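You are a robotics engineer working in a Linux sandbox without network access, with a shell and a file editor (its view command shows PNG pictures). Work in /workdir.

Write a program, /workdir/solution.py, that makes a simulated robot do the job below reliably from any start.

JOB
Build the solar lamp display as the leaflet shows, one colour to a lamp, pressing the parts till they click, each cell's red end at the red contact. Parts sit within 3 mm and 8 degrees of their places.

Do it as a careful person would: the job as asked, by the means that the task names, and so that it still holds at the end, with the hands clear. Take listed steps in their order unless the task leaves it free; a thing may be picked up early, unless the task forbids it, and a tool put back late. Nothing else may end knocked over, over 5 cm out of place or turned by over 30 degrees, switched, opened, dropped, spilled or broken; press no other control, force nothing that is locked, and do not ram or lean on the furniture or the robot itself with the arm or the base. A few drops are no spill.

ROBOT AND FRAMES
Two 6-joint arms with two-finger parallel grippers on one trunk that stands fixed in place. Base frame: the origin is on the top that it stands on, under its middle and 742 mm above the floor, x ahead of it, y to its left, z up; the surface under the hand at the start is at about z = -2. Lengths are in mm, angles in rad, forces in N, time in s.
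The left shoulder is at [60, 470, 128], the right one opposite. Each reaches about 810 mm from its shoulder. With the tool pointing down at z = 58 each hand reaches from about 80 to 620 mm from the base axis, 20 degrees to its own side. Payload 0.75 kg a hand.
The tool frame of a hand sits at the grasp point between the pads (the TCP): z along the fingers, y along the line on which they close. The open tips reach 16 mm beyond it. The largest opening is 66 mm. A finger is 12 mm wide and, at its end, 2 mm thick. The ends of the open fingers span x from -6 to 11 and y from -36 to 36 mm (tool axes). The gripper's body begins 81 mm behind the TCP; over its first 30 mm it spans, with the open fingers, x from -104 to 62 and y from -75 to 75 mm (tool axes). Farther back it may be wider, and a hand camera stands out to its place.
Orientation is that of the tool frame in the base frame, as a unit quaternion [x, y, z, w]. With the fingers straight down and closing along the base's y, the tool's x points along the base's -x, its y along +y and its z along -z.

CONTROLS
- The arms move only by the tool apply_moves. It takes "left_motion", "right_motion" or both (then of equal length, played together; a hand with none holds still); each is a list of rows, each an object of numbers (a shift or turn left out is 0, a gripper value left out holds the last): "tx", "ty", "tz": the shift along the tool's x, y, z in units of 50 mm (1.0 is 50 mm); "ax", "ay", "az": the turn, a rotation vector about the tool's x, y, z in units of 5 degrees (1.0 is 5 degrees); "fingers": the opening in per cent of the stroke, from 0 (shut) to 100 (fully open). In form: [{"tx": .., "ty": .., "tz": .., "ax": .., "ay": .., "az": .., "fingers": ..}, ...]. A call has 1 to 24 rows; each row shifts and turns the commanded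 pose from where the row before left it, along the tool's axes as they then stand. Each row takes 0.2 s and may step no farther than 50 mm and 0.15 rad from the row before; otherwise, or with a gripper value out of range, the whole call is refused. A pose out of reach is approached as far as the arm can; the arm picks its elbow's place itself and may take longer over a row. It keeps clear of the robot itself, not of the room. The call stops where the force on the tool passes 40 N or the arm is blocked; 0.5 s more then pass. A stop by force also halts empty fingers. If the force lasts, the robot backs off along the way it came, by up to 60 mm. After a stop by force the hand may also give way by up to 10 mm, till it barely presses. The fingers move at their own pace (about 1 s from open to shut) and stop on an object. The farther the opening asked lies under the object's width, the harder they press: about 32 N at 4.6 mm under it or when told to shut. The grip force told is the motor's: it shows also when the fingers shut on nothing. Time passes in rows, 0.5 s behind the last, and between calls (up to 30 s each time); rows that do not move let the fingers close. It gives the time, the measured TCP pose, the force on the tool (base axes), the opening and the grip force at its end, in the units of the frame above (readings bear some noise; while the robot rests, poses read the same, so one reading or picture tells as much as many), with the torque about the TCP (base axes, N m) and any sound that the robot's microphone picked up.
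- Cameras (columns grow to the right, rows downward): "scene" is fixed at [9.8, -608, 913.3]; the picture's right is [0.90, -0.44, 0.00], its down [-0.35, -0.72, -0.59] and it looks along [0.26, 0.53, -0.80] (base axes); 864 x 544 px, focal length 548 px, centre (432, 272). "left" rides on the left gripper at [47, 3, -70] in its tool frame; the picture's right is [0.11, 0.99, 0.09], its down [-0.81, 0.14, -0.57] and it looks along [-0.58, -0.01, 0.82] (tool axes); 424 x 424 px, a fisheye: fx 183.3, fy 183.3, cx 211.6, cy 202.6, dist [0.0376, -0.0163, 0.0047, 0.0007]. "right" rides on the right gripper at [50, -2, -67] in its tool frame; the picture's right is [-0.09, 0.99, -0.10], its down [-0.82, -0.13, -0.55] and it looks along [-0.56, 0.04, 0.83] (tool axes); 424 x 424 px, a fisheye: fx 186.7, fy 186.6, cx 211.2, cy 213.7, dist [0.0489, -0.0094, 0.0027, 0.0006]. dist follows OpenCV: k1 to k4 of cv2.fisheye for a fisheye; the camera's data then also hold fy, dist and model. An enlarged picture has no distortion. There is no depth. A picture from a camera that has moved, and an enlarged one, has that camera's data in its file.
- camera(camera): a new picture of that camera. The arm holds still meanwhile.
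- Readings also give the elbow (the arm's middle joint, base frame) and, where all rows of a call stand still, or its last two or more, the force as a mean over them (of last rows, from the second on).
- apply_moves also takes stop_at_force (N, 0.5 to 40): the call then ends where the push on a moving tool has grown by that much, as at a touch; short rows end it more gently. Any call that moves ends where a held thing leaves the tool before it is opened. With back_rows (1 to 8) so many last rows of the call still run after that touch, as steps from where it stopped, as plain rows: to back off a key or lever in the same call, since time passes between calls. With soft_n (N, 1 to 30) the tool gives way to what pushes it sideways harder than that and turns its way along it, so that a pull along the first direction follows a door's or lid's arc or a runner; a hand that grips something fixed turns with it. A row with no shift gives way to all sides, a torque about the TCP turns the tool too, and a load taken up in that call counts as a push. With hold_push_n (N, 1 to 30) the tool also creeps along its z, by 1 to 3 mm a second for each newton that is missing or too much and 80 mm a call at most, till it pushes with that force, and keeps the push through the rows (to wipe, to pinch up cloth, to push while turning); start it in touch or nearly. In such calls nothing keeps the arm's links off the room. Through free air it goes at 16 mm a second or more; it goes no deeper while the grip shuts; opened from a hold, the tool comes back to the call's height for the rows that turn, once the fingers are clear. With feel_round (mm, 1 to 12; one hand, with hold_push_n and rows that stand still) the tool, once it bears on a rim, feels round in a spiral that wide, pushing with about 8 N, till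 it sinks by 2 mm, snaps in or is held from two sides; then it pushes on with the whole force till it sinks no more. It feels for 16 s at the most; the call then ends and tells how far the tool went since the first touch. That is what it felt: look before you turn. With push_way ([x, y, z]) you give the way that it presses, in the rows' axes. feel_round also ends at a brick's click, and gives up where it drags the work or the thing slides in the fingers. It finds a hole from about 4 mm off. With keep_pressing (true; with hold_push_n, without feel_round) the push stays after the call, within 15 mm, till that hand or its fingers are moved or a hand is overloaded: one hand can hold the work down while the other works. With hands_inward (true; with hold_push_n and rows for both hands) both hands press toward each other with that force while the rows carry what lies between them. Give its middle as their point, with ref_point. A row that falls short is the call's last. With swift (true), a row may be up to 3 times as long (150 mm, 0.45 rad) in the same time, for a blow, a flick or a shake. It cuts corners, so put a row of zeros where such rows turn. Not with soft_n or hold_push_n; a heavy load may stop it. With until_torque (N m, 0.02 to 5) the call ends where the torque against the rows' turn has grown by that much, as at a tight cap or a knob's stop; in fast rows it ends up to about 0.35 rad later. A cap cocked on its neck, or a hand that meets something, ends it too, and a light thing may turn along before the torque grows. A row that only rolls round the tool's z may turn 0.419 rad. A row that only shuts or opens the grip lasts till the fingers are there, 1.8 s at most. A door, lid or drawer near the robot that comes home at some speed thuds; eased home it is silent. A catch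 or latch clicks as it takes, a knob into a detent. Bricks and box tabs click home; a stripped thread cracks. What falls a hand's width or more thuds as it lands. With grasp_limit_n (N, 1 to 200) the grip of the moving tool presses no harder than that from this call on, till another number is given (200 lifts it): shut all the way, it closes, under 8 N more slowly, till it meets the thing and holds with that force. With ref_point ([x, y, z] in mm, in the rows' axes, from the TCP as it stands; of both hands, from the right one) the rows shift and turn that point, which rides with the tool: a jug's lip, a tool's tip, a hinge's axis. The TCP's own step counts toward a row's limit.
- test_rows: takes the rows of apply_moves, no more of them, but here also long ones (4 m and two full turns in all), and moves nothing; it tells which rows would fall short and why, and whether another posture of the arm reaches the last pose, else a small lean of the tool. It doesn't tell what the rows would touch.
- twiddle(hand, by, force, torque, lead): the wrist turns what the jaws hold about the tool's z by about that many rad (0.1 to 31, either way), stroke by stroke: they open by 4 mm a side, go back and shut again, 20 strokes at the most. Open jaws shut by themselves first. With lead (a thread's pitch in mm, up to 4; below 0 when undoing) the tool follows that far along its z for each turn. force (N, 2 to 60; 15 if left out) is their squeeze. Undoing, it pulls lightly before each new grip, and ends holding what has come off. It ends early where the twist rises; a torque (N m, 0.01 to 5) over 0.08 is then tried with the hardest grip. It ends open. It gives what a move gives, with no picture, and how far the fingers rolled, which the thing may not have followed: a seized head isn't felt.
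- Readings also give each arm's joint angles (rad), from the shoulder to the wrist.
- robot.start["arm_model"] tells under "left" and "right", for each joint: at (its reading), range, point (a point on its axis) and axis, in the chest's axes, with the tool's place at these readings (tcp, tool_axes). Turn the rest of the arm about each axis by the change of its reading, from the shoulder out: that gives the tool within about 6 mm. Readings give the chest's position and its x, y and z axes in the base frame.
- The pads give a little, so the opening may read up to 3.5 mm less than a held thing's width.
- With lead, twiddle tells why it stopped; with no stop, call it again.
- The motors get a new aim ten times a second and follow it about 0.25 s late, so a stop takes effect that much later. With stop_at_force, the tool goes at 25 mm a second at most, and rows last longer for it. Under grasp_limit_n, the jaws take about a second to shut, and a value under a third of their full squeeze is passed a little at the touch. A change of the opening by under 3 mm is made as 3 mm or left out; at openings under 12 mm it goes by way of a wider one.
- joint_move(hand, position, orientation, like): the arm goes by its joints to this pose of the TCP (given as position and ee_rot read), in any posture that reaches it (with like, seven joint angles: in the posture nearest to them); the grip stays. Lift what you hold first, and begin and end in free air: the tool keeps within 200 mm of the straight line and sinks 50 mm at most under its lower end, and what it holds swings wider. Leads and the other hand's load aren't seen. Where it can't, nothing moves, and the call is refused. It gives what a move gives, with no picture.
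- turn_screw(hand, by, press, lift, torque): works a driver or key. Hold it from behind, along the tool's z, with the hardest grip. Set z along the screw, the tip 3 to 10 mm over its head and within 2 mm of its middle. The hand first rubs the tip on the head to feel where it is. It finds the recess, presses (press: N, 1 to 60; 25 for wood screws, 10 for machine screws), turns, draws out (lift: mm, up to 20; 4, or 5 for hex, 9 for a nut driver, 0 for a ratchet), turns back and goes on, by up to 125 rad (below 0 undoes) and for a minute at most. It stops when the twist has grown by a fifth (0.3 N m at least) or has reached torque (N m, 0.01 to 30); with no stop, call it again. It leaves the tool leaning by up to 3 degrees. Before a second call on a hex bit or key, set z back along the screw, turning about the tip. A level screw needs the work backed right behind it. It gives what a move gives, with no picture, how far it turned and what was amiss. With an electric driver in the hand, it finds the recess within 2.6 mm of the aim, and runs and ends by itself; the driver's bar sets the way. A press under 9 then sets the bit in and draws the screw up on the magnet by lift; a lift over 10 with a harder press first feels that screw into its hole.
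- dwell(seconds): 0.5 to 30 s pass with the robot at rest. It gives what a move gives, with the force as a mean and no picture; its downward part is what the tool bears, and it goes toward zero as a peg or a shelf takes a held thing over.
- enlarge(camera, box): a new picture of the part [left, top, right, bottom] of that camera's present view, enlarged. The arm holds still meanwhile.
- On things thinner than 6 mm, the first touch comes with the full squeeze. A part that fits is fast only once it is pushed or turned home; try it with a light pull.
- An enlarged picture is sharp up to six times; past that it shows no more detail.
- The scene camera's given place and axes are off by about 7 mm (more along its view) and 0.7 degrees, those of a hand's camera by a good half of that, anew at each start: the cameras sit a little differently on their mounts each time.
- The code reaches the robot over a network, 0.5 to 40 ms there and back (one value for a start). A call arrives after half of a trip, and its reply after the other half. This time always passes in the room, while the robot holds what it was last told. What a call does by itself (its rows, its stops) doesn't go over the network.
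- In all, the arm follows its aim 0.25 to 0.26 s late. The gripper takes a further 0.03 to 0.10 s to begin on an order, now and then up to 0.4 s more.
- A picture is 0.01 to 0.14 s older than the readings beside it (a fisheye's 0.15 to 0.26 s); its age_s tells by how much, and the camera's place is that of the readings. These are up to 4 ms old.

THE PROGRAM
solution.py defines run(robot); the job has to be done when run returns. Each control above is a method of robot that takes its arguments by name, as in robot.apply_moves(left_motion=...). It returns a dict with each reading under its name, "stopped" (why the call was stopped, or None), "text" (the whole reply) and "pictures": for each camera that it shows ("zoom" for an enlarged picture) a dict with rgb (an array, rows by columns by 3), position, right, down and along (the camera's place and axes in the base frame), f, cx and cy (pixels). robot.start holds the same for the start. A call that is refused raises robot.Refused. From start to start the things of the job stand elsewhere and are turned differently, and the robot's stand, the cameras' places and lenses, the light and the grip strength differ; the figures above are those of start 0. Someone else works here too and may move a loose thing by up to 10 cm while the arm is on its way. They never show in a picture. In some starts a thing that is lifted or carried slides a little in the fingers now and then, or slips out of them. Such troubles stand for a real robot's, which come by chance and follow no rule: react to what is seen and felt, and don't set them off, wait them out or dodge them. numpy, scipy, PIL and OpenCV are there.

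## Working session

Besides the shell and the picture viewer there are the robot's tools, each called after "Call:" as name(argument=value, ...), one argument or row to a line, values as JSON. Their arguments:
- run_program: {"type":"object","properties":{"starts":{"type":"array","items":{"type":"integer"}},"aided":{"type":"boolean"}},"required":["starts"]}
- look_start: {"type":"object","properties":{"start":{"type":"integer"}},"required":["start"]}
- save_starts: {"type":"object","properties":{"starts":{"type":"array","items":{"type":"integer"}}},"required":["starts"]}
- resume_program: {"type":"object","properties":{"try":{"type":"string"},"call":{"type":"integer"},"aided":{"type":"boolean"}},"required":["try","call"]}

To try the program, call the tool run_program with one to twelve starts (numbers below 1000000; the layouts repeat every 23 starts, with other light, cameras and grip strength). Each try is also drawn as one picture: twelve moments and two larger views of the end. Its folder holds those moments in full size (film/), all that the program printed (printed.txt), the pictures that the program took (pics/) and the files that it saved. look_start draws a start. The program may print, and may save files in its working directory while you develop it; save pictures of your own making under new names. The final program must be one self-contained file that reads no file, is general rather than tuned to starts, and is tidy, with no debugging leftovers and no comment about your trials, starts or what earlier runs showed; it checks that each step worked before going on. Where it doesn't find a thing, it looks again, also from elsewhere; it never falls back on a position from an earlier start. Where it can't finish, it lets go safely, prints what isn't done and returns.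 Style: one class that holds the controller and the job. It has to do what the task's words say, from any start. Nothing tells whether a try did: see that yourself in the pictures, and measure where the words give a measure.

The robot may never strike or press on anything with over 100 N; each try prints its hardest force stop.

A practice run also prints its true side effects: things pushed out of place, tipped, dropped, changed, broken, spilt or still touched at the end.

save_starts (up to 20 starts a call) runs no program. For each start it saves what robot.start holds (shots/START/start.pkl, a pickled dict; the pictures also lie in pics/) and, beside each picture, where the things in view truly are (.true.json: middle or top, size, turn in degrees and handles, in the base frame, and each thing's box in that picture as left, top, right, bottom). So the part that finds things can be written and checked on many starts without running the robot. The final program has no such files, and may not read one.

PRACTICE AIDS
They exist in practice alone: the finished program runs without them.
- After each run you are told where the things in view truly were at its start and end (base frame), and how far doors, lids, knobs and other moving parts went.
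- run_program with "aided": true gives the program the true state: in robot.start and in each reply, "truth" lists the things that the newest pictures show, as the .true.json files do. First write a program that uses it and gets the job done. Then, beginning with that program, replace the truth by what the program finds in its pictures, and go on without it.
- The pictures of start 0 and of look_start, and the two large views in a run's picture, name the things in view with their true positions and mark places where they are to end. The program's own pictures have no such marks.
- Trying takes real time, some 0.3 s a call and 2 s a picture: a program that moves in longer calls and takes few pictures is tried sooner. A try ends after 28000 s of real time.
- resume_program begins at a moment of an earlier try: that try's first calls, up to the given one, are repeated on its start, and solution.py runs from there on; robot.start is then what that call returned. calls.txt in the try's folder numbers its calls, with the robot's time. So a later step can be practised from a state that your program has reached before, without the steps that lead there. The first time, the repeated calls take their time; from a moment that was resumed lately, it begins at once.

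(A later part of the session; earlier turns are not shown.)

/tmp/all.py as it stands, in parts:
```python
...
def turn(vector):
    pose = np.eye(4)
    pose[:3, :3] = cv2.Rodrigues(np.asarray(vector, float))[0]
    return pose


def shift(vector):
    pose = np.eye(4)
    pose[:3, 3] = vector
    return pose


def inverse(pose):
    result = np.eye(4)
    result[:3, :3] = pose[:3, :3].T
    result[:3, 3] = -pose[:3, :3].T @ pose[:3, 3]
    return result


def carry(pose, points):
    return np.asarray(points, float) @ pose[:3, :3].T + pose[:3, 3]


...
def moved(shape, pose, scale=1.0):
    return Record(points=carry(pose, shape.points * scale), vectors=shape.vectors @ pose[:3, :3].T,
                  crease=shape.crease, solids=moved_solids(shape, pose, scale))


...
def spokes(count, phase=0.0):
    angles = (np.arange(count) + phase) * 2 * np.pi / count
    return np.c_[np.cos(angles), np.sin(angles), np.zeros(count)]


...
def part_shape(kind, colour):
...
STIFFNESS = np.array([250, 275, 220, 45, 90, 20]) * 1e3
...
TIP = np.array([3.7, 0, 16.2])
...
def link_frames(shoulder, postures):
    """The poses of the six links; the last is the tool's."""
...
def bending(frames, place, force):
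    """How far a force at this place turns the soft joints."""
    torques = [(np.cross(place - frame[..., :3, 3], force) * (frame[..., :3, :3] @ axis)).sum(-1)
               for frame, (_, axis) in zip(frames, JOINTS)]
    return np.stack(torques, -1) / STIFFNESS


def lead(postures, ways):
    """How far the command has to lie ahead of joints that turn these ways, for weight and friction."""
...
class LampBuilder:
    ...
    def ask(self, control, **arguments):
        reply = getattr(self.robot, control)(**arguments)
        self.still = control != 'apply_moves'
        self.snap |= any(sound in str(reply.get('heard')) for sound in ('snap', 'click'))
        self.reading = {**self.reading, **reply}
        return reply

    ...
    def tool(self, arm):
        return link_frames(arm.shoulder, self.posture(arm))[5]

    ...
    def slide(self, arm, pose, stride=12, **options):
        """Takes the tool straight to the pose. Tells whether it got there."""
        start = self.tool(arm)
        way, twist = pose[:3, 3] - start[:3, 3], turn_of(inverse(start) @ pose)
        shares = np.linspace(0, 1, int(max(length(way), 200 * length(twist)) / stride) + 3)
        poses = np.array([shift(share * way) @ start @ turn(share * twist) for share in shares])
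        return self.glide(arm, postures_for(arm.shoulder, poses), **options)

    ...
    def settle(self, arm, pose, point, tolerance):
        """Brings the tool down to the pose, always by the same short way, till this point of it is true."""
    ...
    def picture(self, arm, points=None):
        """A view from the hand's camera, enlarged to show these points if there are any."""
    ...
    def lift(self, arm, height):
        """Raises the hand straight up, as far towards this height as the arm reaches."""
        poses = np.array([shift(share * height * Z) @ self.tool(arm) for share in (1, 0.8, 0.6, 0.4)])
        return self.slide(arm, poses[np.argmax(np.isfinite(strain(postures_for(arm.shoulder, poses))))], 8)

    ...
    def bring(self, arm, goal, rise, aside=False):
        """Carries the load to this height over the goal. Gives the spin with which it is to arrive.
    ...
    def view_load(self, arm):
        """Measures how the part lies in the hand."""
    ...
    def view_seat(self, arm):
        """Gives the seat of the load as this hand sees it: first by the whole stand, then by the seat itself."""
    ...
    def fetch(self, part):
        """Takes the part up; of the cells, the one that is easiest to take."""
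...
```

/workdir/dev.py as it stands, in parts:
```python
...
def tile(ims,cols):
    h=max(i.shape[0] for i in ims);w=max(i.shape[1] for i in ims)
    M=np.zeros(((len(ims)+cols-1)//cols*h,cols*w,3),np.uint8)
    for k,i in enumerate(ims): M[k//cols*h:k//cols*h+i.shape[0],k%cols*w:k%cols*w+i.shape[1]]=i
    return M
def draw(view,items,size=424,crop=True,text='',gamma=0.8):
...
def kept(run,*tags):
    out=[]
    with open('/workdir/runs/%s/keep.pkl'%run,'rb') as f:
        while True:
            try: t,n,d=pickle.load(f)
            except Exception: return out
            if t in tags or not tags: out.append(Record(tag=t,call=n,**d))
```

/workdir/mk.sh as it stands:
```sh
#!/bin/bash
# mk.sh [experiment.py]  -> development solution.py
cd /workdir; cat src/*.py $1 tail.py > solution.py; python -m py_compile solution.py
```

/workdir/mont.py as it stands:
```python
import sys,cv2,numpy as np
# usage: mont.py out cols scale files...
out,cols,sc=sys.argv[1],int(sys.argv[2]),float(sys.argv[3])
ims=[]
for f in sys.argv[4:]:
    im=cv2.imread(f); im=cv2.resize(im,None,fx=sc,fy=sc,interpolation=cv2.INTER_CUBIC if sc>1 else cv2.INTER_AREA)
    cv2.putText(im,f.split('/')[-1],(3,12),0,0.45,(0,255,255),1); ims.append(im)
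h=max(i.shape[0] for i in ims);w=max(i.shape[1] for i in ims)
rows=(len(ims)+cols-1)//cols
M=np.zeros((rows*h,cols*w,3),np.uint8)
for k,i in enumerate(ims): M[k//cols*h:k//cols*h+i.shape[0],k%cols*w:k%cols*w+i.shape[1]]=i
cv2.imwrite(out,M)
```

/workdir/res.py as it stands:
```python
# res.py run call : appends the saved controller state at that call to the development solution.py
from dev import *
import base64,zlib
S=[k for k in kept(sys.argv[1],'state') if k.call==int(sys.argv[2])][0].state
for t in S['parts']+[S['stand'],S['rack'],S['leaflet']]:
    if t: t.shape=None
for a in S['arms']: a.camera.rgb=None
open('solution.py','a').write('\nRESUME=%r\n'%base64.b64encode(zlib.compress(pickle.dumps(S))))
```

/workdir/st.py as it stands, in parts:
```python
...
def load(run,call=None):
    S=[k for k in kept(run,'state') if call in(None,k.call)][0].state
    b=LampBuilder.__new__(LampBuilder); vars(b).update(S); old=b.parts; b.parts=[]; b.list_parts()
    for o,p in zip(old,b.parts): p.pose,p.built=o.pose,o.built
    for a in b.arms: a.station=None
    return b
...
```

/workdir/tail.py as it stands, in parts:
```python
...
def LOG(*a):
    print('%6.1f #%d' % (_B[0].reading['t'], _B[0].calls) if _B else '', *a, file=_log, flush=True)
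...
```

```bash
cd /workdir && grep -v rivals runs/018_start0/log.txt | cut -c1-150 | awk '/orange head cost/{f=1} f' | grep -E "hover|enter|down|press|cost" | head -30; echo; grep -v rivals runs/018_start4/log.txt | cut -c1-150 | awk '/orange lens cost/{f=1} f' | grep -E "hover|enter|down|press|cost|MOVED|TRUE" | head -64
```

```text
 729.9 #534 orange head cost 0.0 right lean -25 open 66 
 747.4 #545   down [ 0.6 -1.   0.8]
 760.7 #558   hover [-0.1 -0.4  7.4]
 762.7 #559   enter [0.4 1.1 5.7] [5.2, 4.0, 10.7]
 775.1 #574   hover [-0.5  0.4  8.5]
 777.1 #575   enter [0.  0.8 5.5] [4.3, 4.9, 8.9]
 790.9 #591   hover [0.3 0.3 9.3]
 792.9 #592   enter [-0.   0.5  5.8] [-0.6, -0.6, 5.0]
 806.7 #608   hover [ 0.9 -0.   8.3]
 808.8 #609   enter [-0.3  0.2  5.7] [5.5, 6.9, 7.8]
 828.2 #621 orange head cost 0.0 right lean -25 open 66 
 836.8 #630   down [ 0.1 -0.3  0.6]
 855.8 #646   hover [-0.  -0.2  8.1]
 857.9 #647   enter [0.1 0.8 5.4] [3.1, 4.3, 10.4]
 870.1 #662   hover [0.4 0.2 7.4]
 872.1 #663   enter [0.4 0.  6.2] [6.2, 8.9, 6.3]
 881.3 #676   hover [ 0.1 -0.2  7.5]
 883.4 #677   enter [0.1 0.9 5.7] [3.8, 4.3, 10.9]
 892.5 #690   hover [ 0.1 -0.6  7.9]
 894.6 #691   enter [0.5 0.8 5.8] [4.1, 4.5, 9.9]
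 914.2 #703 orange head cost 0.0 right lean -25 open 66 
 922.9 #712   down [ 0.9 -0.4  0.1]
 936.5 #725   hover [ 0.2 -0.1  7.1]
 938.5 #726   enter [0.6 0.3 5.9] [4.0, 5.1, 10.3]
 947.8 #739   hover [ 0.2 -1.   7.1]
 949.8 #740   enter [0.1 0.9 5.4] [4.5, 3.1, 11.3]
 959.0 #753   hover [-0.7 -0.5  7.1]
 961.0 #754   enter [0.3 0.6 5.8] [3.8, 5.2, 9.5]
 970.2 #767   hover [0.2 0.1 7.3]
 972.3 #768   enter [-0.1  0.4  6.8] [7.0, 8.6, 5.5]

 551.2 #377 orange lens cost 0.0 right lean -25 open 66 
 571.2 #388   down [-0.2  0.2  1.6]
 604.6 #414   hover [ 0.5 -0.5  8.1]
 606.1 #415   enter [-0.8 -0.8  7.6] [-0.5, 0.2, 2.6]
 607.2 #416   down [-0.4 -0.7  2.2] [0.8, 0.9, 6.1]
 609.5 #419   press True 18 [3.2, 3.7, 22.7] [ 0.   0.3 -0.9]
 614.3 #424 white lens cost 0.0 right lean -25 open 66 
 624.3 #430    MOVED white lens [322.0, -283.0, 25.0] [386.0, -282.0, 25.0] 0
 625.9 #431    MOVED white lens [386.0, -282.0, 25.0] [396.0, -282.0, 25.0] 0
 644.4 #444 white lens cost 0.0 right lean -25 open 66 
 655.3 #453   down [-1.2  0.6 -0.8]
 673.9 #469   hover [0.4 0.6 7.7]
 675.9 #470   enter [ 0.8 -0.3 10.7] [3.7, 9.1, 1.4]
 677.3 #471   down [0.1 0.2 2.9] [0.9, 1.1, 3.2]
 679.5 #474   press True 18 [4.1, 8.3, 22.8] [-0.5 -0.6 -3. ]
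 684.3 #479   TRUE white lens [ 0.3  0.2 -0.3] -170 0
 684.3 #479 black lens cost 0.7 right lean -45 open 66 
 697.1 #488   down [-0.3 -1.8  0.4]
 724.6 #510   hover [-0.9  0.1  8.2]
 726.1 #511   enter [ 0.5  0.5 12.8] [4.3, 12.3, 5.4]
 739.5 #526   hover [0.8 0.6 7.3]
 741.0 #527   enter [ 0.3  0.5 12. ] [4.5, 11.6, 5.6]
 750.7 #540   hover [ 0.2 -0.1  8.1]
 752.8 #541   enter [-0.5 -1.   5.2] [4.9, 10.9, 2.8]
 753.9 #542   down [ 0.1 -0.4  2.3] [0.9, 2.5, 5.3]
 756.1 #545   press True 18 [3.2, 8.1, 25.6] [ 0.2  0.  -1.5]
 760.9 #550   TRUE black lens [-0.1 -0.6  0.5] 44 0
 760.9 #550 orange head cost 0.0 right lean -25 open 66 
 780.9 #563   down [ 0.7 -0.9  0.4]
 796.6 #578   hover [ 0.4 -0.9  7.7]
 798.8 #579   enter [ 0.2 -0.3  1.2] [1.8, 2.3, 5.4]
 799.7 #580   down [0.4 0.1 1.2] [5.7, 5.9, 7.3]
 801.9 #583   press True 18 [1.2, 1.7, 18.3] [-0.5 -1.  -1.6]
 806.5 #588 white head cost 0.1 right lean -25 open 66 
 825.0 #599   down [-0.5  0.1  0.8]
 841.5 #613   hover [-0.6  0.1  6.9]
 843.6 #614   enter [1.9 1.  5.5] [5.2, 8.6, 7.3]
 856.0 #629   hover [ 0.8 -0.4  8.3]
 858.2 #630   enter [ 0.5 -0.5  2.3] [6.6, 12.9, 3.9]
 859.1 #631   down [ 0.2 -1.2  2.1] [-1.0, -1.7, 1.3]
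 862.1 #635   press True 24 [-4.9, -7.5, 19.6] [-0.7  0.1 -1.6]
 866.9 #640   TRUE white head [ 0.3  0.2 -1. ] 0 0
 866.9 #640 black head cost 1.0 right lean -45 open 66 
 885.2 #652   down [1.2 1.3 0.9]
 913.8 #674   hover [-0.4 -0.5  7.9]
 915.9 #675   enter [-0.1  0.7  6.7] [7.5, 12.6, 6.6]
 930.2 #691   hover [-0.1  1.   9. ]
 932.3 #692   enter [-0.5  0.4  6.8] [8.1, 14.4, 6.1]
 950.3 #710   hover [ 0.6 -0.7  8. ]
 951.9 #711   enter [0.1 0.4 5.6] [8.7, 13.4, 7.0]
 961.3 #724   hover [-0.5  0.   7.8]
 963.5 #725   enter [-0.3  0.6  7. ] [8.7, 16.1, 5.2]
 985.5 #737 black head cost 0.0 left lean -25 open 66 
1011.8 #751   down [ 0.2  0.2 -1.1]
1033.0 #768   hover [ 0.1 -0.8  8.7]
1034.6 #769   enter [ 0.2 -0.2  6.1] [1.0, -5.3, 7.7]
1044.0 #782   hover [-0.1  0.4  6.9]
1046.2 #783   enter [ 0.9 -0.5  5.7] [2.4, -5.7, 11.2]
1062.5 #800   hover [0.6 0.6 7.6]
1064.0 #801   enter [ 0.2 -0.2  6.2] [3.9, -7.0, 10.0]
1079.7 #818   hover [ 0.3 -0.8  8.4]
1081.8 #819   enter [0.4 0.1 6.2] [2.9, -7.7, 7.9]
1098.7 #830 black head cost 0.0 left lean -25 open 66 
1115.4 #844   down [ 0.5 -0.2  1.8]
```

```bash
cd /workdir && cat > vw.py <<'E'
# vw.py run tag[,tag] first last [cols size] : kept views with their fits
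from dev import *
run,tags,a,z=sys.argv[1],sys.argv[2].split(','),int(sys.argv[3]),int(sys.argv[4]); cols=int(sys.argv[5]) if len(sys.argv)>5 else 3; size=int(sys.argv[6]) if len(sys.argv)>6 else 424
K=kept(run); S=[k for k in K if k.tag=='state'][0].state; P={p.name:moved(part_shape(p.kind,p.colour),np.eye(4),S['scale']) for p in S['parts']}
ims=[]
for k in K:
    if k.tag in tags and a<=k.call<=z:
        if k.tag=='local': it=[(k.shape,k.pose),(P[k.part],k.held)]
        elif k.tag=='whole': it=[(S['stand'].shape,k.pose)]
        elif hasattr(k,'part'): it=[(P[k.part],k.pose)]
        else: it=[]
        ims.append(draw(k.view,[] if os.environ.get('RAW') else it,size,False,'%s %d %s'%(k.tag,k.call,getattr(k,'part',''))))
cv2.imwrite('v/vw.png',tile(ims,cols)); print(len(ims))
E
python vw.py 018_start0 held,whole,local 487 491 3 && cp v/vw.png v/a.png && python vw.py 018_start0 held,whole,local 556 558 3 && python mont.py v/b.png 1 1 v/a.png v/vw.png
```

```text
3
3
```

View /workdir/v/b.png

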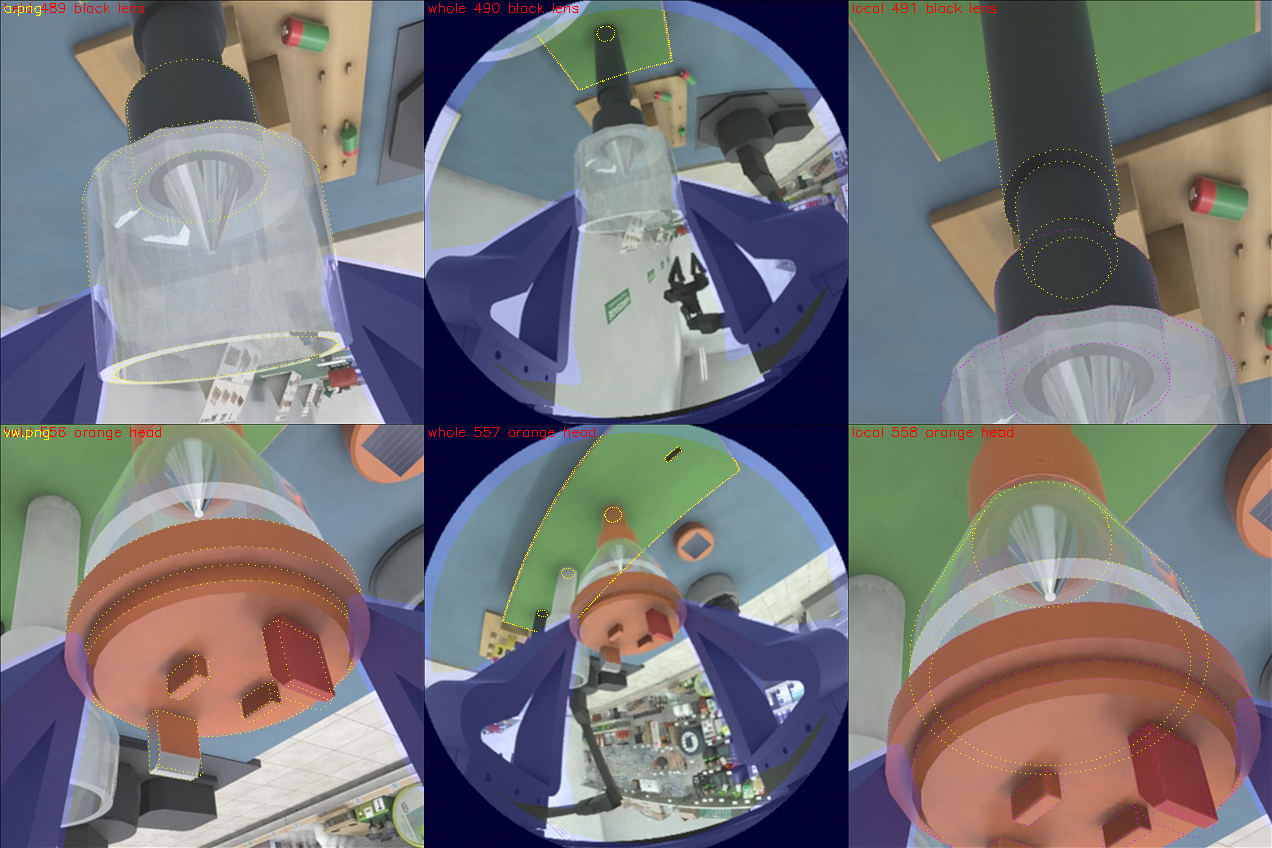

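```bash
cd /workdir && ls runs/018_start0 && ls runs/018_start0/pics | wc -l && ls runs/018_start0/pics | tail -5 && du -sh runs && df -h . | tail -1; sed -n 556,562p runs/018_start0/calls.txt | cut -c1-400
```

```text
calls.txt
film
film.png
keep.pkl
log.txt
pics
printed.txt
solution.py
550
906_right.png
907_zoom.json
907_zoom.png
914_zoom.json
914_zoom.png
2.2G	runs
/dev/vda        252G  3.6G   78G   5% /
556 760.7 s enlarge
557 760.9 s camera
558 761.1 s enlarge
559 762.7 s apply_moves
560 763.8 s apply_moves
561 765.8 s dwell
562 767.0 s apply_moves
```

```bash
cd /workdir && python - <<'E'
import json,glob,numpy as np,collections
A=collections.defaultdict(list)
for s in range(12):
    T={}
    for f in glob.glob('/workdir/shots/%d/**/*.true.json'%s,recursive=True):
        d=json.load(open(f)); d=d if isinstance(d,list) else d.get('things',d)
        for t in d: T[t['name']]=t
    k=T['lamp display stand']['size'][0]/360
    for n,t in T.items(): A[n].append((np.array(t['size']),k))
np.set_printoptions(precision=2,suppress=True)
for n,v in A.items():
    print(n,len(v),np.max([(s-.5)/k for s,k in v],0),np.min([(s+.5)/k for s,k in v],0))
E
for r in 018_start0 018_start4; do grep -E "adjust 16" runs/$r/log.txt; grep -E "cost|  gap" runs/$r/log.txt | awk '/cost/{n=$3" "$4} /gap/{print n,$4,$5,$6}' | head -14 | tr '\n' ';'; echo; done
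```

```text
lamp display stand 12 [359.53 110.03  58.02] [360.47 110.15  58.02]
price sign 12 [60.    3.78 90.  ] [60.    4.19 90.  ]
black lamp spike 11 [21.86 21.86 79.83] [22.03 22.03 80.06]
black lamp tube 12 [ 21.86  21.86 100.11] [ 22.03  22.03 100.  ]
black lamp lens 12 [50.   50.   58.02] [49.97 49.97 58.02]
black lamp head 12 [55.73 55.73 28.9 ] [56.03 56.03 29.05]
rechargeable cell 12 [27.89 13.69 13.69] [28.1  13.81 13.81]
black lamp lid 12 [56.76 56.76 22.82] [57.02 57.02 23.1 ]
white lamp spike 12 [21.86 21.86 79.83] [22.03 22.03 80.06]
white lamp tube 12 [21.86 21.86 81.82] [22.03 22.03 82.21]
white lamp lens 12 [55.73 55.73 58.02] [56.03 56.03 58.02]
white lamp head 12 [55.73 55.73 28.9 ] [56.03 56.03 29.05]
white lamp lid 12 [56.76 56.76 22.82] [57.02 57.02 23.1 ]
orange lamp spike 12 [21.86 21.86 79.83] [22.03 22.03 80.06]
orange lamp tube 12 [21.86 21.86 63.97] [22.03 22.03 63.97]
orange lamp lens 1 [50.   50.   57.62] [50.95 50.95 58.57]
 128.4 #68 adjust 16 [274.8  39.4  -2.5] -90.7 372.4 27 [ 0.1  0.2 -0.2 -0.8 -0.6 -1.8] [ 0.5 -0.2  0.3 -0.9 -2.   2.1]
orange spike 15.1 16.6 31.8;white spike 15.1 16.6 32.4;black spike 14.0 15.5 32.0;black spike 15.1 16.6 32.2;orange tube 21.3 22.8 32.0;white tube 21.7 22.8 32.2;black tube 21.3 22.8 32.2;orange lens 49.3 51.7 32.1;white lens 55.2 57.9 31.9;black lens 50.8 51.7 32.7;orange head 56.7 57.9 31.8;orange head 56.4 57.9 31.7;orange head 56.6 57.9 32.2;orange head 56.7 57.9 31.9;
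 125.7 #68 adjust 16 [318.2   7.5  -7.9] -88.0 361.6 30 [-0.8  0.2  0.8  1.4 -1.9 -0.4] [ 0.4  0.6 -0.6 -1.2  1.1  0.1]
orange spike 14.8 16.1 32.5;white spike 14.8 16.1 31.8;black spike 14.8 16.1 32.1;orange tube 20.9 22.1 32.4;white tube 20.9 22.1 31.6;black tube 20.9 22.1 31.5;orange lens 47.5 50.2 31.7;white lens 54.4 56.2 31.7;black lens 47.9 50.2 32.0;orange head 54.7 56.2 32.5;white head 54.4 56.2 31.5;black head 54.7 56.2 31.8;black head 54.4 56.2 31.8;black head 54.4 56.2 32.4;
```

```bash
cd /workdir && python vw.py 018_start0 pick,held 535 551 3 640 && cp v/vw.png v/a.png && python vw.py 018_start0 pick,held 469 484 3 640 && python mont.py v/b.png 1 1 v/a.png v/vw.png
```

```text
3
3
```

View /workdir/v/b.png

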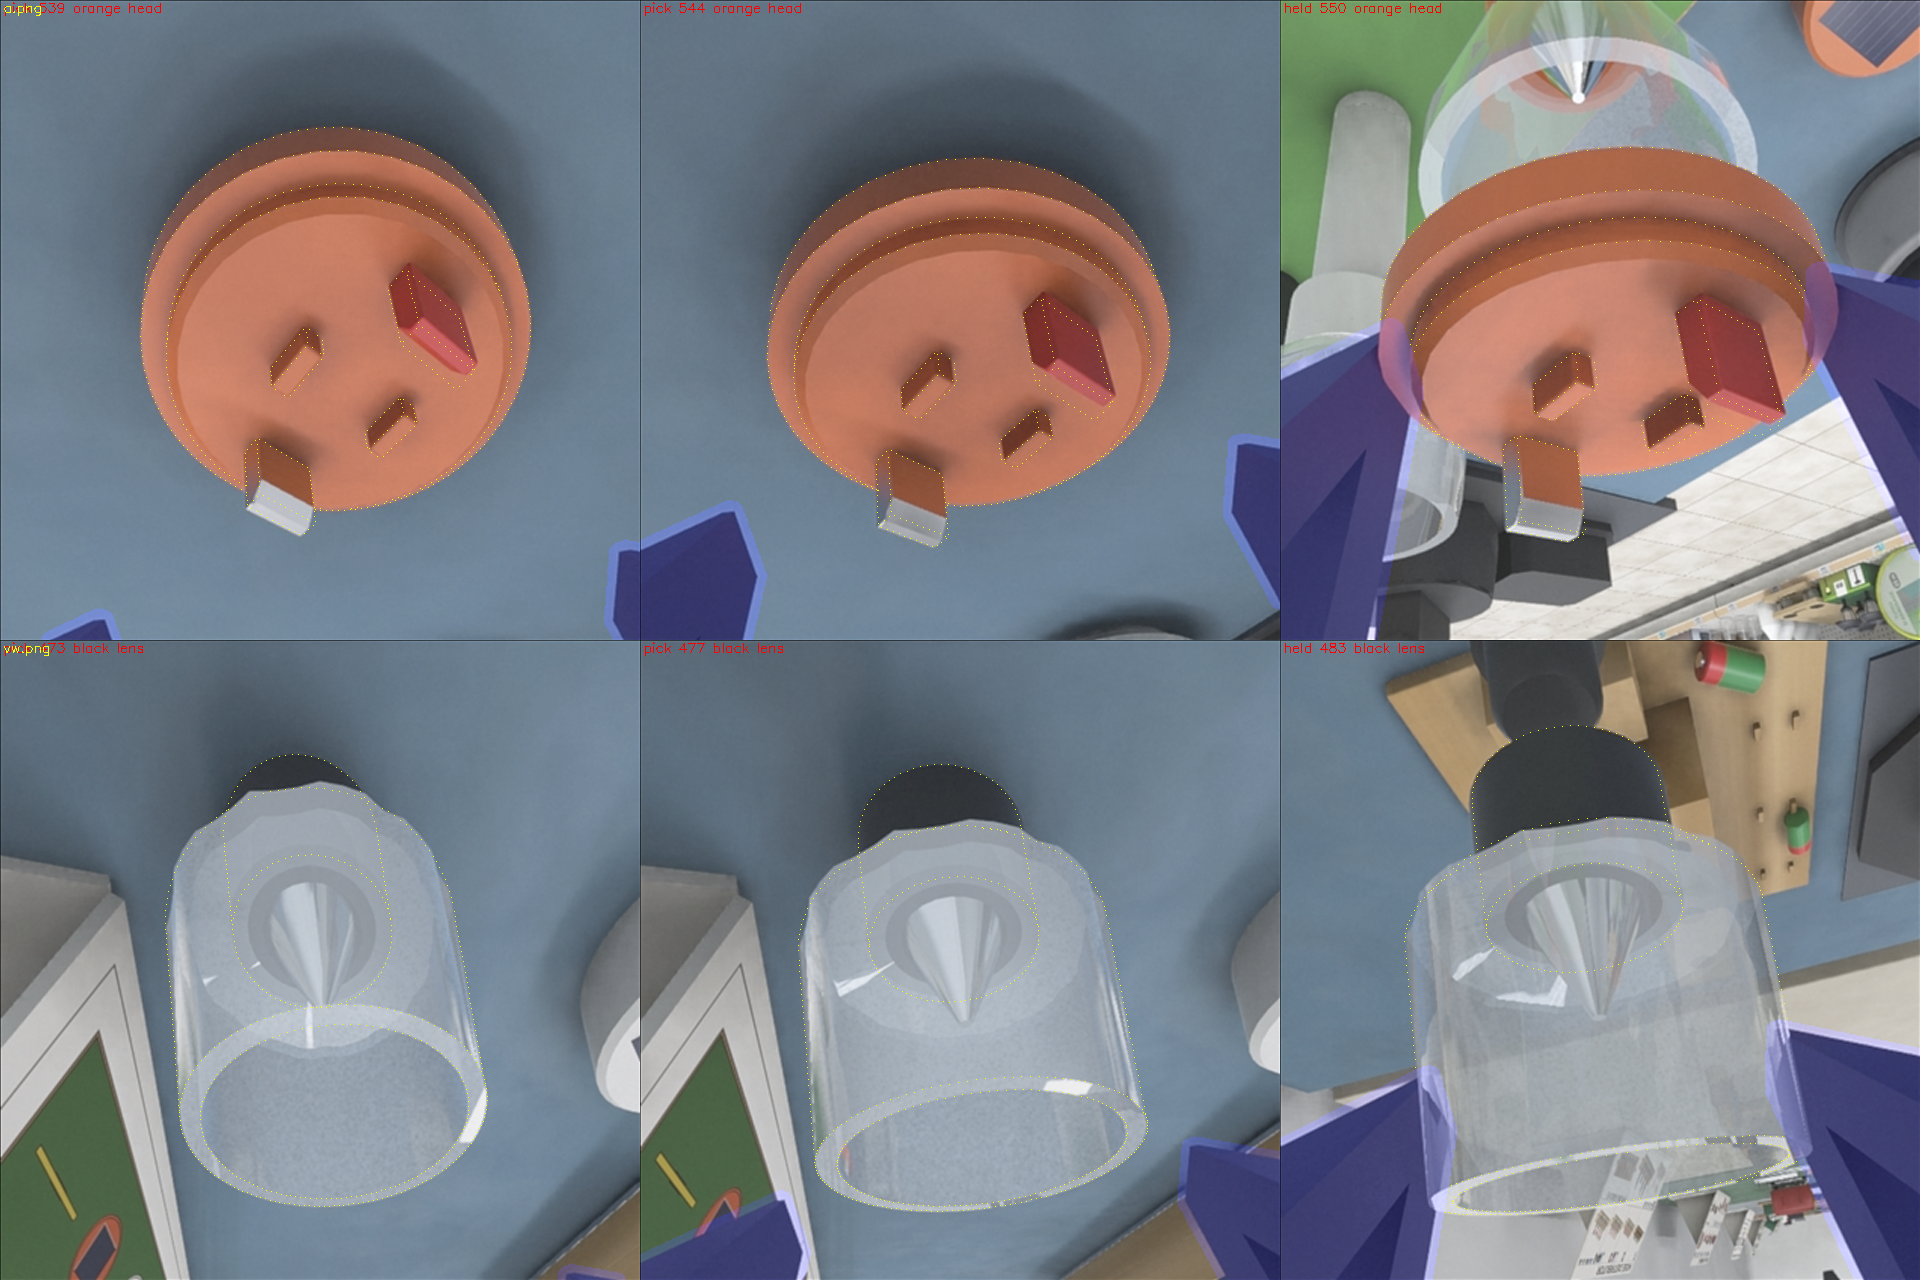

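```bash
cd /workdir && cat > /tmp/s3.py <<'E'
from dev import *
for run,calls in (('018_start0',(168,205,297,405,444,493,510,525,559,575,592)),('018_start4',(470,511,579,614,630,675,769,783))):
  K=kept(run,'drive')
  for c in calls:
    i=[j for j,k in enumerate(K) if k.call==c][0]; k=K[i]
    fr=link_frames(0*Z,k.q); p=carry(fr[5],TIP)-10*Z
    B=np.array([bending(fr,p,e) for e in np.eye(3)]); C=(B*STIFFNESS)@B.T
    R=turn(-k.q[0]*Z)[:3,:3]; C=R@C@R.T
    cmd=carry(link_frames(0*Z,k.aim-lead(k.q,np.sign(k.aim-K[i-1].aim)))[5],TIP)
    d=R@(carry(fr[5],TIP)-cmd)
    print(c,k.name,k.q,'Cz',C[:,2],'Cx',C[:,0],'Kz',np.linalg.inv(C)[:,2],'d',d,'F',R@k.r[k.name+'_force'],'F0',R@K[i-1].r[k.name+'_force'],'M',R@k.r[k.name+'_moment'])
E
python /tmp/s3.py
```

```text
168 left [-1.54  0.82  1.11  1.25  1.69 -1.94] Cz [0.32 0.32 2.  ] Cx [ 0.87 -0.22  0.32] Kz [-0.27 -0.22  0.58] d [-1.6   4.15  0.63] F [2.11 0.13 1.7 ] F0 [-0.08  0.6   3.5 ] M [0.11 0.09 0.05]
205 left [-1.51  0.32  1.88  1.26  1.28 -2.1 ] Cz [0.53 0.34 1.57] Cx [ 1.17 -0.26  0.53] Kz [-0.55 -0.56  0.94] d [-0.1   0.79  0.41] F [ 1.04 -1.06  2.7 ] F0 [-0.58  0.43  2.3 ] M [-0.04  0.13  0.13]
297 left [-1.54  0.82  1.12  1.25  1.68 -1.95] Cz [0.33 0.32 2.01] Cx [ 0.88 -0.23  0.33] Kz [-0.27 -0.22  0.58] d [-1.2   4.7   2.65] F [ 1.98 -0.57  3.3 ] F0 [-0.87  0.93  1.8 ] M [-0.12  0.08  0.07]
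405 right [ 0.95  0.44  1.15  0.45  1.52 -1.44] Cz [0.25 0.42 1.48] Cx [ 0.81 -0.18  0.25] Kz [-0.29 -0.2   0.78] d [-0.63  1.07 -1.08] F [-0.42  0.07  2.5 ] F0 [12.16  0.71  2.7 ] M [-0.04 -0.    0.  ]
444 left [-0.88  0.26  1.39 -0.42  1.47  1.57] Cz [ 0.27 -0.39  1.28] Cx [0.85 0.14 0.27] Kz [-0.34  0.24  0.93] d [ 0.6   2.36 -0.36] F [1.05 0.17 2.8 ] F0 [1.18 0.33 4.4 ] M [0.09 0.11 0.01]
493 right [ 1.22  0.66  0.79  0.09  0.93 -0.13] Cz [0.38 0.04 2.8 ] Cx [ 0.42 -0.07  0.38] Kz [-0.38 -0.02  0.41] d [-0.7   4.25  4.54] F [16.23 -0.13  4.9 ] F0 [18.95  1.18  4.2 ] M [-0.01  0.22 -0.08]
510 right [ 1.22  0.67  0.78  0.08  0.94 -0.12] Cz [0.38 0.04 2.79] Cx [ 0.42 -0.07  0.38] Kz [-0.37 -0.02  0.41] d [-0.21  2.32  5.14] F [15.55  0.57  4.9 ] F0 [18.38  0.96  3.8 ] M [0.01 0.27 0.01]
525 right [ 1.22  0.66  0.8   0.08  0.92 -0.12] Cz [0.39 0.04 2.79] Cx [ 0.42 -0.06  0.39] Kz [-0.39 -0.02  0.41] d [-1.06  4.08  2.31] F [16.25  0.37  4.1 ] F0 [18.72  0.31  4.  ] M [ 0.01  0.23 -0.06]
559 right [ 0.95  0.43  1.14  0.46  1.53 -1.44] Cz [0.23 0.42 1.49] Cx [ 0.79 -0.19  0.23] Kz [-0.27 -0.2   0.77] d [1.05 1.56 1.36] F [ 6.29 -1.88 10.7 ] F0 [11.99  0.64  3.  ] M [-0.08  0.19 -0.01]
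575 right [ 0.94  0.42  1.14  0.46  1.52 -1.44] Cz [0.23 0.42 1.5 ] Cx [ 0.79 -0.19  0.23] Kz [-0.27 -0.2   0.77] d [0.07 3.29 0.81] F [ 6.49 -0.61  8.9 ] F0 [13.31  0.37  2.  ] M [-0.09  0.13 -0.01]
592 right [ 0.95  0.43  1.14  0.45  1.53 -1.44] Cz [0.23 0.42 1.49] Cx [ 0.79 -0.19  0.23] Kz [-0.27 -0.2   0.77] d [0.25 1.87 0.53] F [-0.84  0.14  5.  ] F0 [12.5   1.11  2.9 ] M [-0.06 -0.04 -0.16]
470 right [ 1.19  0.52  1.   -0.26  1.26  0.67] Cz [ 0.42 -0.22  1.94] Cx [0.69 0.17 0.42] Kz [-0.39  0.09  0.61] d [-0.09  1.37  3.51] F [ 9.82 -0.1   1.4 ] F0 [13.43  0.57  2.  ] M [ 0.07 -0.05  0.08]
511 right [ 1.19  0.55  1.   -0.09  0.79  0.16] Cz [ 0.44 -0.03  2.78] Cx [0.43 0.06 0.44] Kz [-0.45  0.02  0.43] d [  2.3    3.24 -10.36] F [13.02  0.54  5.4 ] F0 [15.88 -0.16  2.3 ] M [-0.03  0.34 -0.01]
579 right [ 0.84  0.37  1.26  0.45  1.38 -1.34] Cz [0.34 0.4  1.54] Cx [ 0.82 -0.19  0.34] Kz [-0.37 -0.2   0.78] d [-1.03 -0.69 11.23] F [2.91 0.2  5.4 ] F0 [0.74 0.67 2.  ] M [-0.05  0.21 -0.04]
614 right [ 1.06  0.46  1.06  0.15  1.17 -0.3 ] Cz [0.42 0.12 2.03] Cx [ 0.64 -0.1   0.42] Kz [-0.39 -0.05  0.58] d [ 2.81  1.52 -4.86] F [10.05 -0.29  7.3 ] F0 [14.36  1.23  2.1 ] M [-0.04  0.07 -0.08]
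630 right [ 1.06  0.46  1.06  0.16  1.17 -0.31] Cz [0.43 0.13 2.01] Cx [ 0.65 -0.1   0.43] Kz [-0.39 -0.05  0.59] d [-0.19 -0.43  2.16] F [14.48  0.61  3.9 ] F0 [14.63  1.16  4.5 ] M [-0.    0.15 -0.05]
675 right [ 1.05  0.62  0.85  0.48  0.99 -0.66] Cz [0.3  0.24 2.7 ] Cx [ 0.49 -0.36  0.3 ] Kz [-0.31 -0.09  0.41] d [-0.57  4.54 10.84] F [14.66 -0.19  6.6 ] F0 [20.11  1.57  4.3 ] M [-0.02  0.21  0.01]
769 left [-1.12  0.21  1.37  0.41  1.62 -1.68] Cz [0.14 0.39 1.14] Cx [ 0.81 -0.12  0.14] Kz [-0.21 -0.25  0.99] d [0.77 1.23 1.37] F [ 5.2  -1.43  7.7 ] F0 [10.91  0.45  3.3 ] M [ 0.09 -0.05 -0.06]
783 left [-1.12  0.21  1.36  0.42  1.63 -1.68] Cz [0.14 0.39 1.14] Cx [ 0.81 -0.12  0.14] Kz [-0.21 -0.25  0.99] d [0.49 4.34 4.61] F [ 6.18 -0.35 11.2 ] F0 [11.22  1.09  3.4 ] M [-0.02  0.17  0.01]
```

```bash
cd /workdir && cat > x5.py <<'E'

def true_off(b, part):
    T = {t['name']: t for t in b.truth}
    a, c = T.get('%s lamp %s' % (part.colour, part.kind)), T.get('%s lamp tube' % part.colour)
    return a and c and (np.subtract(a['centre'], c['centre']), a['tilt'])
def exp(b):
    part = [p for p in b.parts if not p.built][0]
    b.fetch(part); arm = [a for a in b.arms if a.load][0]
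    spin = b.bring(arm, b.stand.pose @ part.seat, part.depth + 22, True)
    nose = 0 * Z
    tool_at = lambda v: shift(v) @ seat @ spin @ arm.grip
    offset = lambda: carry(b.tool(arm) @ inverse(arm.grip), nose) - carry(seat, nose)
    for _ in range(2):
        b.view_load(arm); seat = b.view_seat(arm)
        LOG('est', offset(), true_off(b, part))
        b.settle(arm, tool_at((part.depth + 8) * Z), carry(inverse(arm.grip), nose), 0.7)
    LOG('tool x', b.tool(arm)[:3, 0])
    for dx, dy in [(0, 0)] + [(r * c, r * s) for r in (1.5, 3) for c, s, _ in spokes(8)]:
        b.settle(arm, tool_at((dx, dy, part.depth + 5)), carry(inverse(arm.grip), nose), 0.7)
        o = offset()
        b.slide(arm, tool_at((dx, dy, 0.5)), 4)
        b.picture(arm, carry(seat, 40 * spokes(8)))
        LOG('try', np.array([dx, dy]), o, offset(), b.reading[arm.name + '_force'], b.snap, true_off(b, part))
        if b.snap: return
        b.lift(arm, 14)
    b.settle(arm, tool_at((2, 2, part.depth + 5)), carry(inverse(arm.grip), nose), 0.7)
    b.slide(arm, tool_at((2, 2, part.depth - 1)), 4)
    LOG('before feel', offset())
    r = b.ask('apply_moves', **{arm.name + '_motion': [{}] * 4}, hold_push_n=20, feel_round=5, push_way=(-b.tool(arm)[2, :3]).tolist())
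    LOG(r['text'], offset(), b.snap)
    b.picture(arm, carry(seat, 40 * spokes(8))); LOG(true_off(b, part), offset(), b.reading[arm.name + '_force'])
E
./mk.sh x5.py && python res.py 018_start4 640
```

```text
(no output)
```

Call:
resume_program(
  try="018_start4",
  call=640,
  aided=true,
)

```text
start 4: the program ran to its end; ended at 927 s after 44 calls; force stops 0; side effects: sl black head is still touched; picture: runs/019_start4/film.png
truly, at the start (base frame, mm): lamp display stand middle [319.0, 8.0, 25.0], turned -88.0 degrees; price sign middle [368.0, 246.0, 49.0], turned 0.0 degrees; black lamp spike middle [473.0, 198.0, 5.0], turned -93.0 degrees; black lamp tube middle [408.0, 302.0, 54.0], turned 145.0 degrees; black lamp lens middle [132.0, -219.0, 25.0], turned -145.0 degrees; black lamp head middle [517.0, -165.0, 10.0], turned 158.0 degrees; rechargeable cell middle [114.0, 322.0, 3.0], turned 17.0 degrees; black lamp lid middle [288.0, -466.0, 7.0], turned 10.0 degrees; white lamp spike middle [474.0, 298.0, 5.0], turned 65.0 degrees; white lamp tube middle [404.0, 492.0, 7.0], turned -50.0 degrees; white lamp lens middle [322.0, -283.0, 25.0], turned -31.0 degrees; white lamp head middle [135.0, -319.0, 10.0], turned 132.0 degrees; rechargeable cell middle [67.0, 248.0, 3.0], turned -115.0 degrees; white lamp lid middle [420.0, -529.0, 7.0], turned -94.0 degrees; orange lamp spike middle [282.0, 482.0, 5.0], turned 8.0 degrees; orange lamp tube middle [455.0, 99.0, 7.0], turned -131.0 degrees
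truly, at the end (base frame, mm): lamp display stand middle [319.0, 8.0, 25.0], turned -88.0 degrees; price sign middle [367.0, 246.0, 49.0], turned 0.0 degrees; black lamp spike middle [314.0, 134.0, 44.0], turned 179.0 degrees; black lamp tube middle [314.0, 134.0, 111.0], turned 118.0 degrees; black lamp lens middle [314.0, 134.0, 177.0], turned -44.0 degrees; black lamp head middle [314.0, 134.0, 221.0], turned -88.0 degrees; rechargeable cell middle [114.0, 322.0, 3.0], turned 17.0 degrees; black lamp lid middle [288.0, -466.0, 7.0], turned 10.0 degrees; white lamp tube middle [318.0, 43.0, 102.0], turned -180.0 degrees; white lamp lens middle [318.0, 43.0, 158.0], turned 102.0 degrees; white lamp head middle [318.0, 43.0, 195.0], turned -88.0 degrees; rechargeable cell middle [67.0, 248.0, 3.0], turned -115.0 degrees; white lamp lid middle [420.0, -529.0, 7.0], turned -94.0 degrees; orange lamp spike middle [322.0, -47.0, 44.0], turned -162.0 degrees; orange lamp tube middle [322.0, -47.0, 93.0], turned -179.0 degrees; orange lamp lens middle [322.0, -47.0, 140.0], turned 121.0 degrees
```

```bash
cd /workdir && cut -c1-260 runs/019*/log.txt | grep -v -E "^(left|chest|right_(ee|elb|joint))"
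```

```text
 866.9 #640 black head cost 1.0 right lean -45 open 66 
 876.0 #645   see 0.62 0.56 [ 515.  -165.7    8.3] [1.3 1.3 0.5] [ 0.1 -0.  -0.5]
 883.0 #651   see 0.63 0.54 [ 515.1 -165.9    8.3] [ 0.  -0.2  0. ] [ 0.   0.1 -0. ]
 884.9 #652   down [-0.1  2.   0.1]
 888.2 #655   gap 54.7 56.2 31.7 [0.3 0.1 0.6]
 900.2 #660   held 0.56 [0.1 0.1 0.3] [-0.3  0.  -0.2]
 900.2 #662   seat 0.61 0.62 427 [-1.2  1.2  0.3] [-0.5  0.1  0. ] [-0.  -0.3  0.5]
 900.2 #662 est [ 1.7 -1.4 28.3] (array([  2.,  -2., 131.]), 1)
 912.0 #671   held 0.56 [0. 0. 0.] [0.  0.1 0.1]
 912.0 #673   seat 0.56 0.55 349 [-1.   1.1  0.4] [-0.6  0.1 -0.1] [-0.1 -0.2  0.3]
 912.0 #673 est [-0.2  0.4 13.4] (array([  0.,   0., 116.]), 0)
 915.7 #675 tool x [ 0.  -0.7 -0.7]
 927.3 #684 try [0 0] [-0.5  0.3 11.5] [-0.1  0.6  7.2] [6.6, 12.7, 4.4] True (array([  0.,   0., 110.]), 1)
 927.3 #684 real 51 cpu 2
```

```bash
cd /workdir && sed -i 's/    nose = 0 \* Z/    nose = 0 * Z; b.snap = False/; s/for r in (1.5, 3)/for r in (1, 2.2)/' x5.py && ./mk.sh x5.py && python res.py 018_start4 640
```

```text
(no output)
```

Call:
resume_program(
  try="018_start4",
  call=640,
  aided=true,
)

```text
start 4: the program ran to its end; ended at 1131 s after 195 calls; force stops 0; side effects: sl black head is still touched; picture: runs/020_start4/film.png
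truly, at the start (base frame, mm): lamp display stand middle [319.0, 8.0, 25.0], turned -88.0 degrees; price sign middle [368.0, 246.0, 49.0], turned 0.0 degrees; black lamp spike middle [473.0, 198.0, 5.0], turned -93.0 degrees; black lamp tube middle [408.0, 302.0, 54.0], turned 145.0 degrees; black lamp lens middle [132.0, -219.0, 25.0], turned -145.0 degrees; black lamp head middle [517.0, -165.0, 10.0], turned 158.0 degrees; rechargeable cell middle [114.0, 322.0, 3.0], turned 17.0 degrees; black lamp lid middle [288.0, -466.0, 7.0], turned 10.0 degrees; white lamp spike middle [474.0, 298.0, 5.0], turned 65.0 degrees; white lamp tube middle [404.0, 492.0, 7.0], turned -50.0 degrees; white lamp lens middle [322.0, -283.0, 25.0], turned -31.0 degrees; white lamp head middle [135.0, -319.0, 10.0], turned 132.0 degrees; rechargeable cell middle [67.0, 248.0, 3.0], turned -115.0 degrees; white lamp lid middle [420.0, -529.0, 7.0], turned -94.0 degrees; orange lamp spike middle [282.0, 482.0, 5.0], turned 8.0 degrees; orange lamp tube middle [455.0, 99.0, 7.0], turned -131.0 degrees
truly, at the end (base frame, mm): lamp display stand middle [319.0, 8.0, 25.0], turned -88.0 degrees; price sign middle [367.0, 246.0, 49.0], turned 0.0 degrees; black lamp tube middle [314.0, 133.0, 111.0], turned 121.0 degrees; black lamp lens middle [313.0, 131.0, 176.0], turned -41.0 degrees; black lamp head middle [313.0, 129.0, 216.0], turned -88.0 degrees; rechargeable cell middle [114.0, 322.0, 3.0], turned 17.0 degrees; black lamp lid middle [288.0, -466.0, 7.0], turned 10.0 degrees; white lamp tube middle [318.0, 43.0, 102.0], turned -180.0 degrees; white lamp lens middle [318.0, 43.0, 158.0], turned 102.0 degrees; white lamp head middle [318.0, 43.0, 195.0], turned -88.0 degrees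; rechargeable cell middle [67.0, 248.0, 3.0], turned -115.0 degrees; white lamp lid middle [420.0, -529.0, 7.0], turned -94.0 degrees; orange lamp tube middle [322.0, -47.0, 93.0], turned -179.0 degrees; orange lamp lens middle [322.0, -47.0, 140.0], turned 121.0 degrees; orange lamp head middle [322.0, -47.0, 177.0], turned -87.0 degrees; orange lamp lid middle [476.0, -11.0, 7.0], turned -78.0 degrees
```

```bash
cd /workdir && cut -c1-260 runs/020*/log.txt | grep -v -E "^(left|chest|right_(ee|elb|joint))" | tail -n +11
```

```text
 905.2 #668   seat 0.56 0.56 348 [-1.1  1.2  0.3] [-0.5  0.1  0.1] [-0.1 -0.2  0.3]
 905.2 #668 est [ 0.  -0.3 14.1] (array([  0.,  -1., 116.]), 0)
 913.5 #673 tool x [ 0.  -0.7 -0.7]
 928.1 #684 try [0 0] [-0.3 -0.2 11.7] [0.3 0.7 7.1] [6.3, 9.9, 4.1] False (array([  0.,   0., 109.]), 1)
 939.5 #693 try [1. 0.] [ 0.5  0.4 11.2] [0.7 0.7 6.8] [6.9, 13.8, 6.2] False (array([  1.,   0., 109.]), 1)
 952.6 #703 try [0.7 0.7] [0.7 0.7 9.9] [-0.  -0.2  7.2] [5.8, 8.8, 2.5] False (array([  0.,  -1., 109.]), 1)
 960.7 #710 try [0. 1.] [ 0.   1.4 12. ] [-0.2  0.6  7.2] [9.2, 15.1, 4.7] False (array([  0.,   0., 110.]), 1)
 966.8 #716 try [-0.7  0.7] [-0.8  0.6 10.7] [0.4 0.2 7.4] [9.1, 15.3, 4.9] False (array([  0.,   0., 110.]), 1)
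 980.9 #727 try [-1.  0.] [-1.1  0.4 11.9] [-0.5 -0.2  7.1] [8.6, 14.9, 5.0] False (array([ -1.,  -1., 109.]), 1)
 994.0 #737 try [-0.7 -0.7] [-0.4 -1.2 10.9] [-0.3 -0.7  5.9] [6.2, 9.8, 4.5] False (array([  0.,  -1., 108.]), 1)
1010.0 #749 try [-0. -1.] [ 0.6 -0.4 11.1] [-0.4 -0.5  7.1] [9.6, 16.4, 4.7] False (array([ -1.,  -1., 109.]), 2)
1027.1 #762 try [ 0.7 -0.7] [ 0.7 -0.5 11.6] [-0.3 -0.1  6.9] [8.1, 15.3, 5.9] False (array([  0.,   0., 109.]), 1)
1034.8 #769 try [2.2 0. ] [ 2.1  0.2 10.3] [ 2.6 -0.3  6.8] [1.7, 3.6, -0.6] False (array([  2.,  -1., 109.]), 1)
1043.2 #776 try [1.6 1.6] [ 0.9  1.4 10.5] [0.4 1.  6.9] [7.7, 13.9, 6.3] False (array([  0.,   0., 109.]), 1)
1053.8 #785 try [0.  2.2] [ 0.2  2.6 10.3] [0.6 0.7 5.5] [8.3, 13.3, 5.4] False (array([  0.,   0., 108.]), 1)
1069.8 #797 try [-1.6  1.6] [-1.9  1.2 10.9] [-0.2  0.7  6.6] [1.9, 1.9, 0.0] False (array([  0.,   0., 109.]), 1)
1077.4 #804 try [-2.2  0. ] [-2.6  0.2 11.1] [-3.5 -0.3  7. ] [8.1, 15.6, 4.9] False (array([ -4.,  -1., 109.]), 1)
1086.5 #812 try [-1.6 -1.6] [-1.6 -2.1 11.6] [-0.1 -0.6  5.7] [8.7, 13.4, 6.5] False (array([  0.,  -1., 108.]), 2)
1091.5 #817 try [-0.  -2.2] [-0.4 -2.3 11.5] [ 0.4 -0.6  6.6] [7.7, 14.5, 4.7] False (array([  0.,  -1., 109.]), 1)
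1107.5 #829 try [ 1.6 -1.6] [-0.2 -0.8  7.3] [ 0.1 -0.6  6.9] [7.1, 14.1, 4.7] False (array([  0.,  -1., 109.]), 1)
1111.3 #832 before feel [2.7 1.9 6.6]
1129.5 #833    says: the right tool went since the first touch: [-4.2, -6.8, -4.4]
1129.5 #833    MOVED black lens [314.0, 134.0, 177.0] [313.0, 131.0, 176.0] 1
1129.5 #833 t: 1129.5
right_position: [314.4, 122.6, 224.6]
right_force: [2.4, 2.5, 9.3]
right_mean force: [0.83, 0.94, 11.33]
right_moment: [0.1, -0.18, 0.14]
right_finger_gap: 54.7
right_grasp_force: 32.1
right joints allow a turn about the tool's z of: [3.84, -2.269]
the right tool went since the first touch: [-4.2, -6.8, -4.4]
1130.5 #835 (array([ -1.,  -4., 105.]), 8) [-0.6 -3.3  1.9] [1.6, 2.8, 9.3]
1130.5 #835 real 224 cpu 3
```

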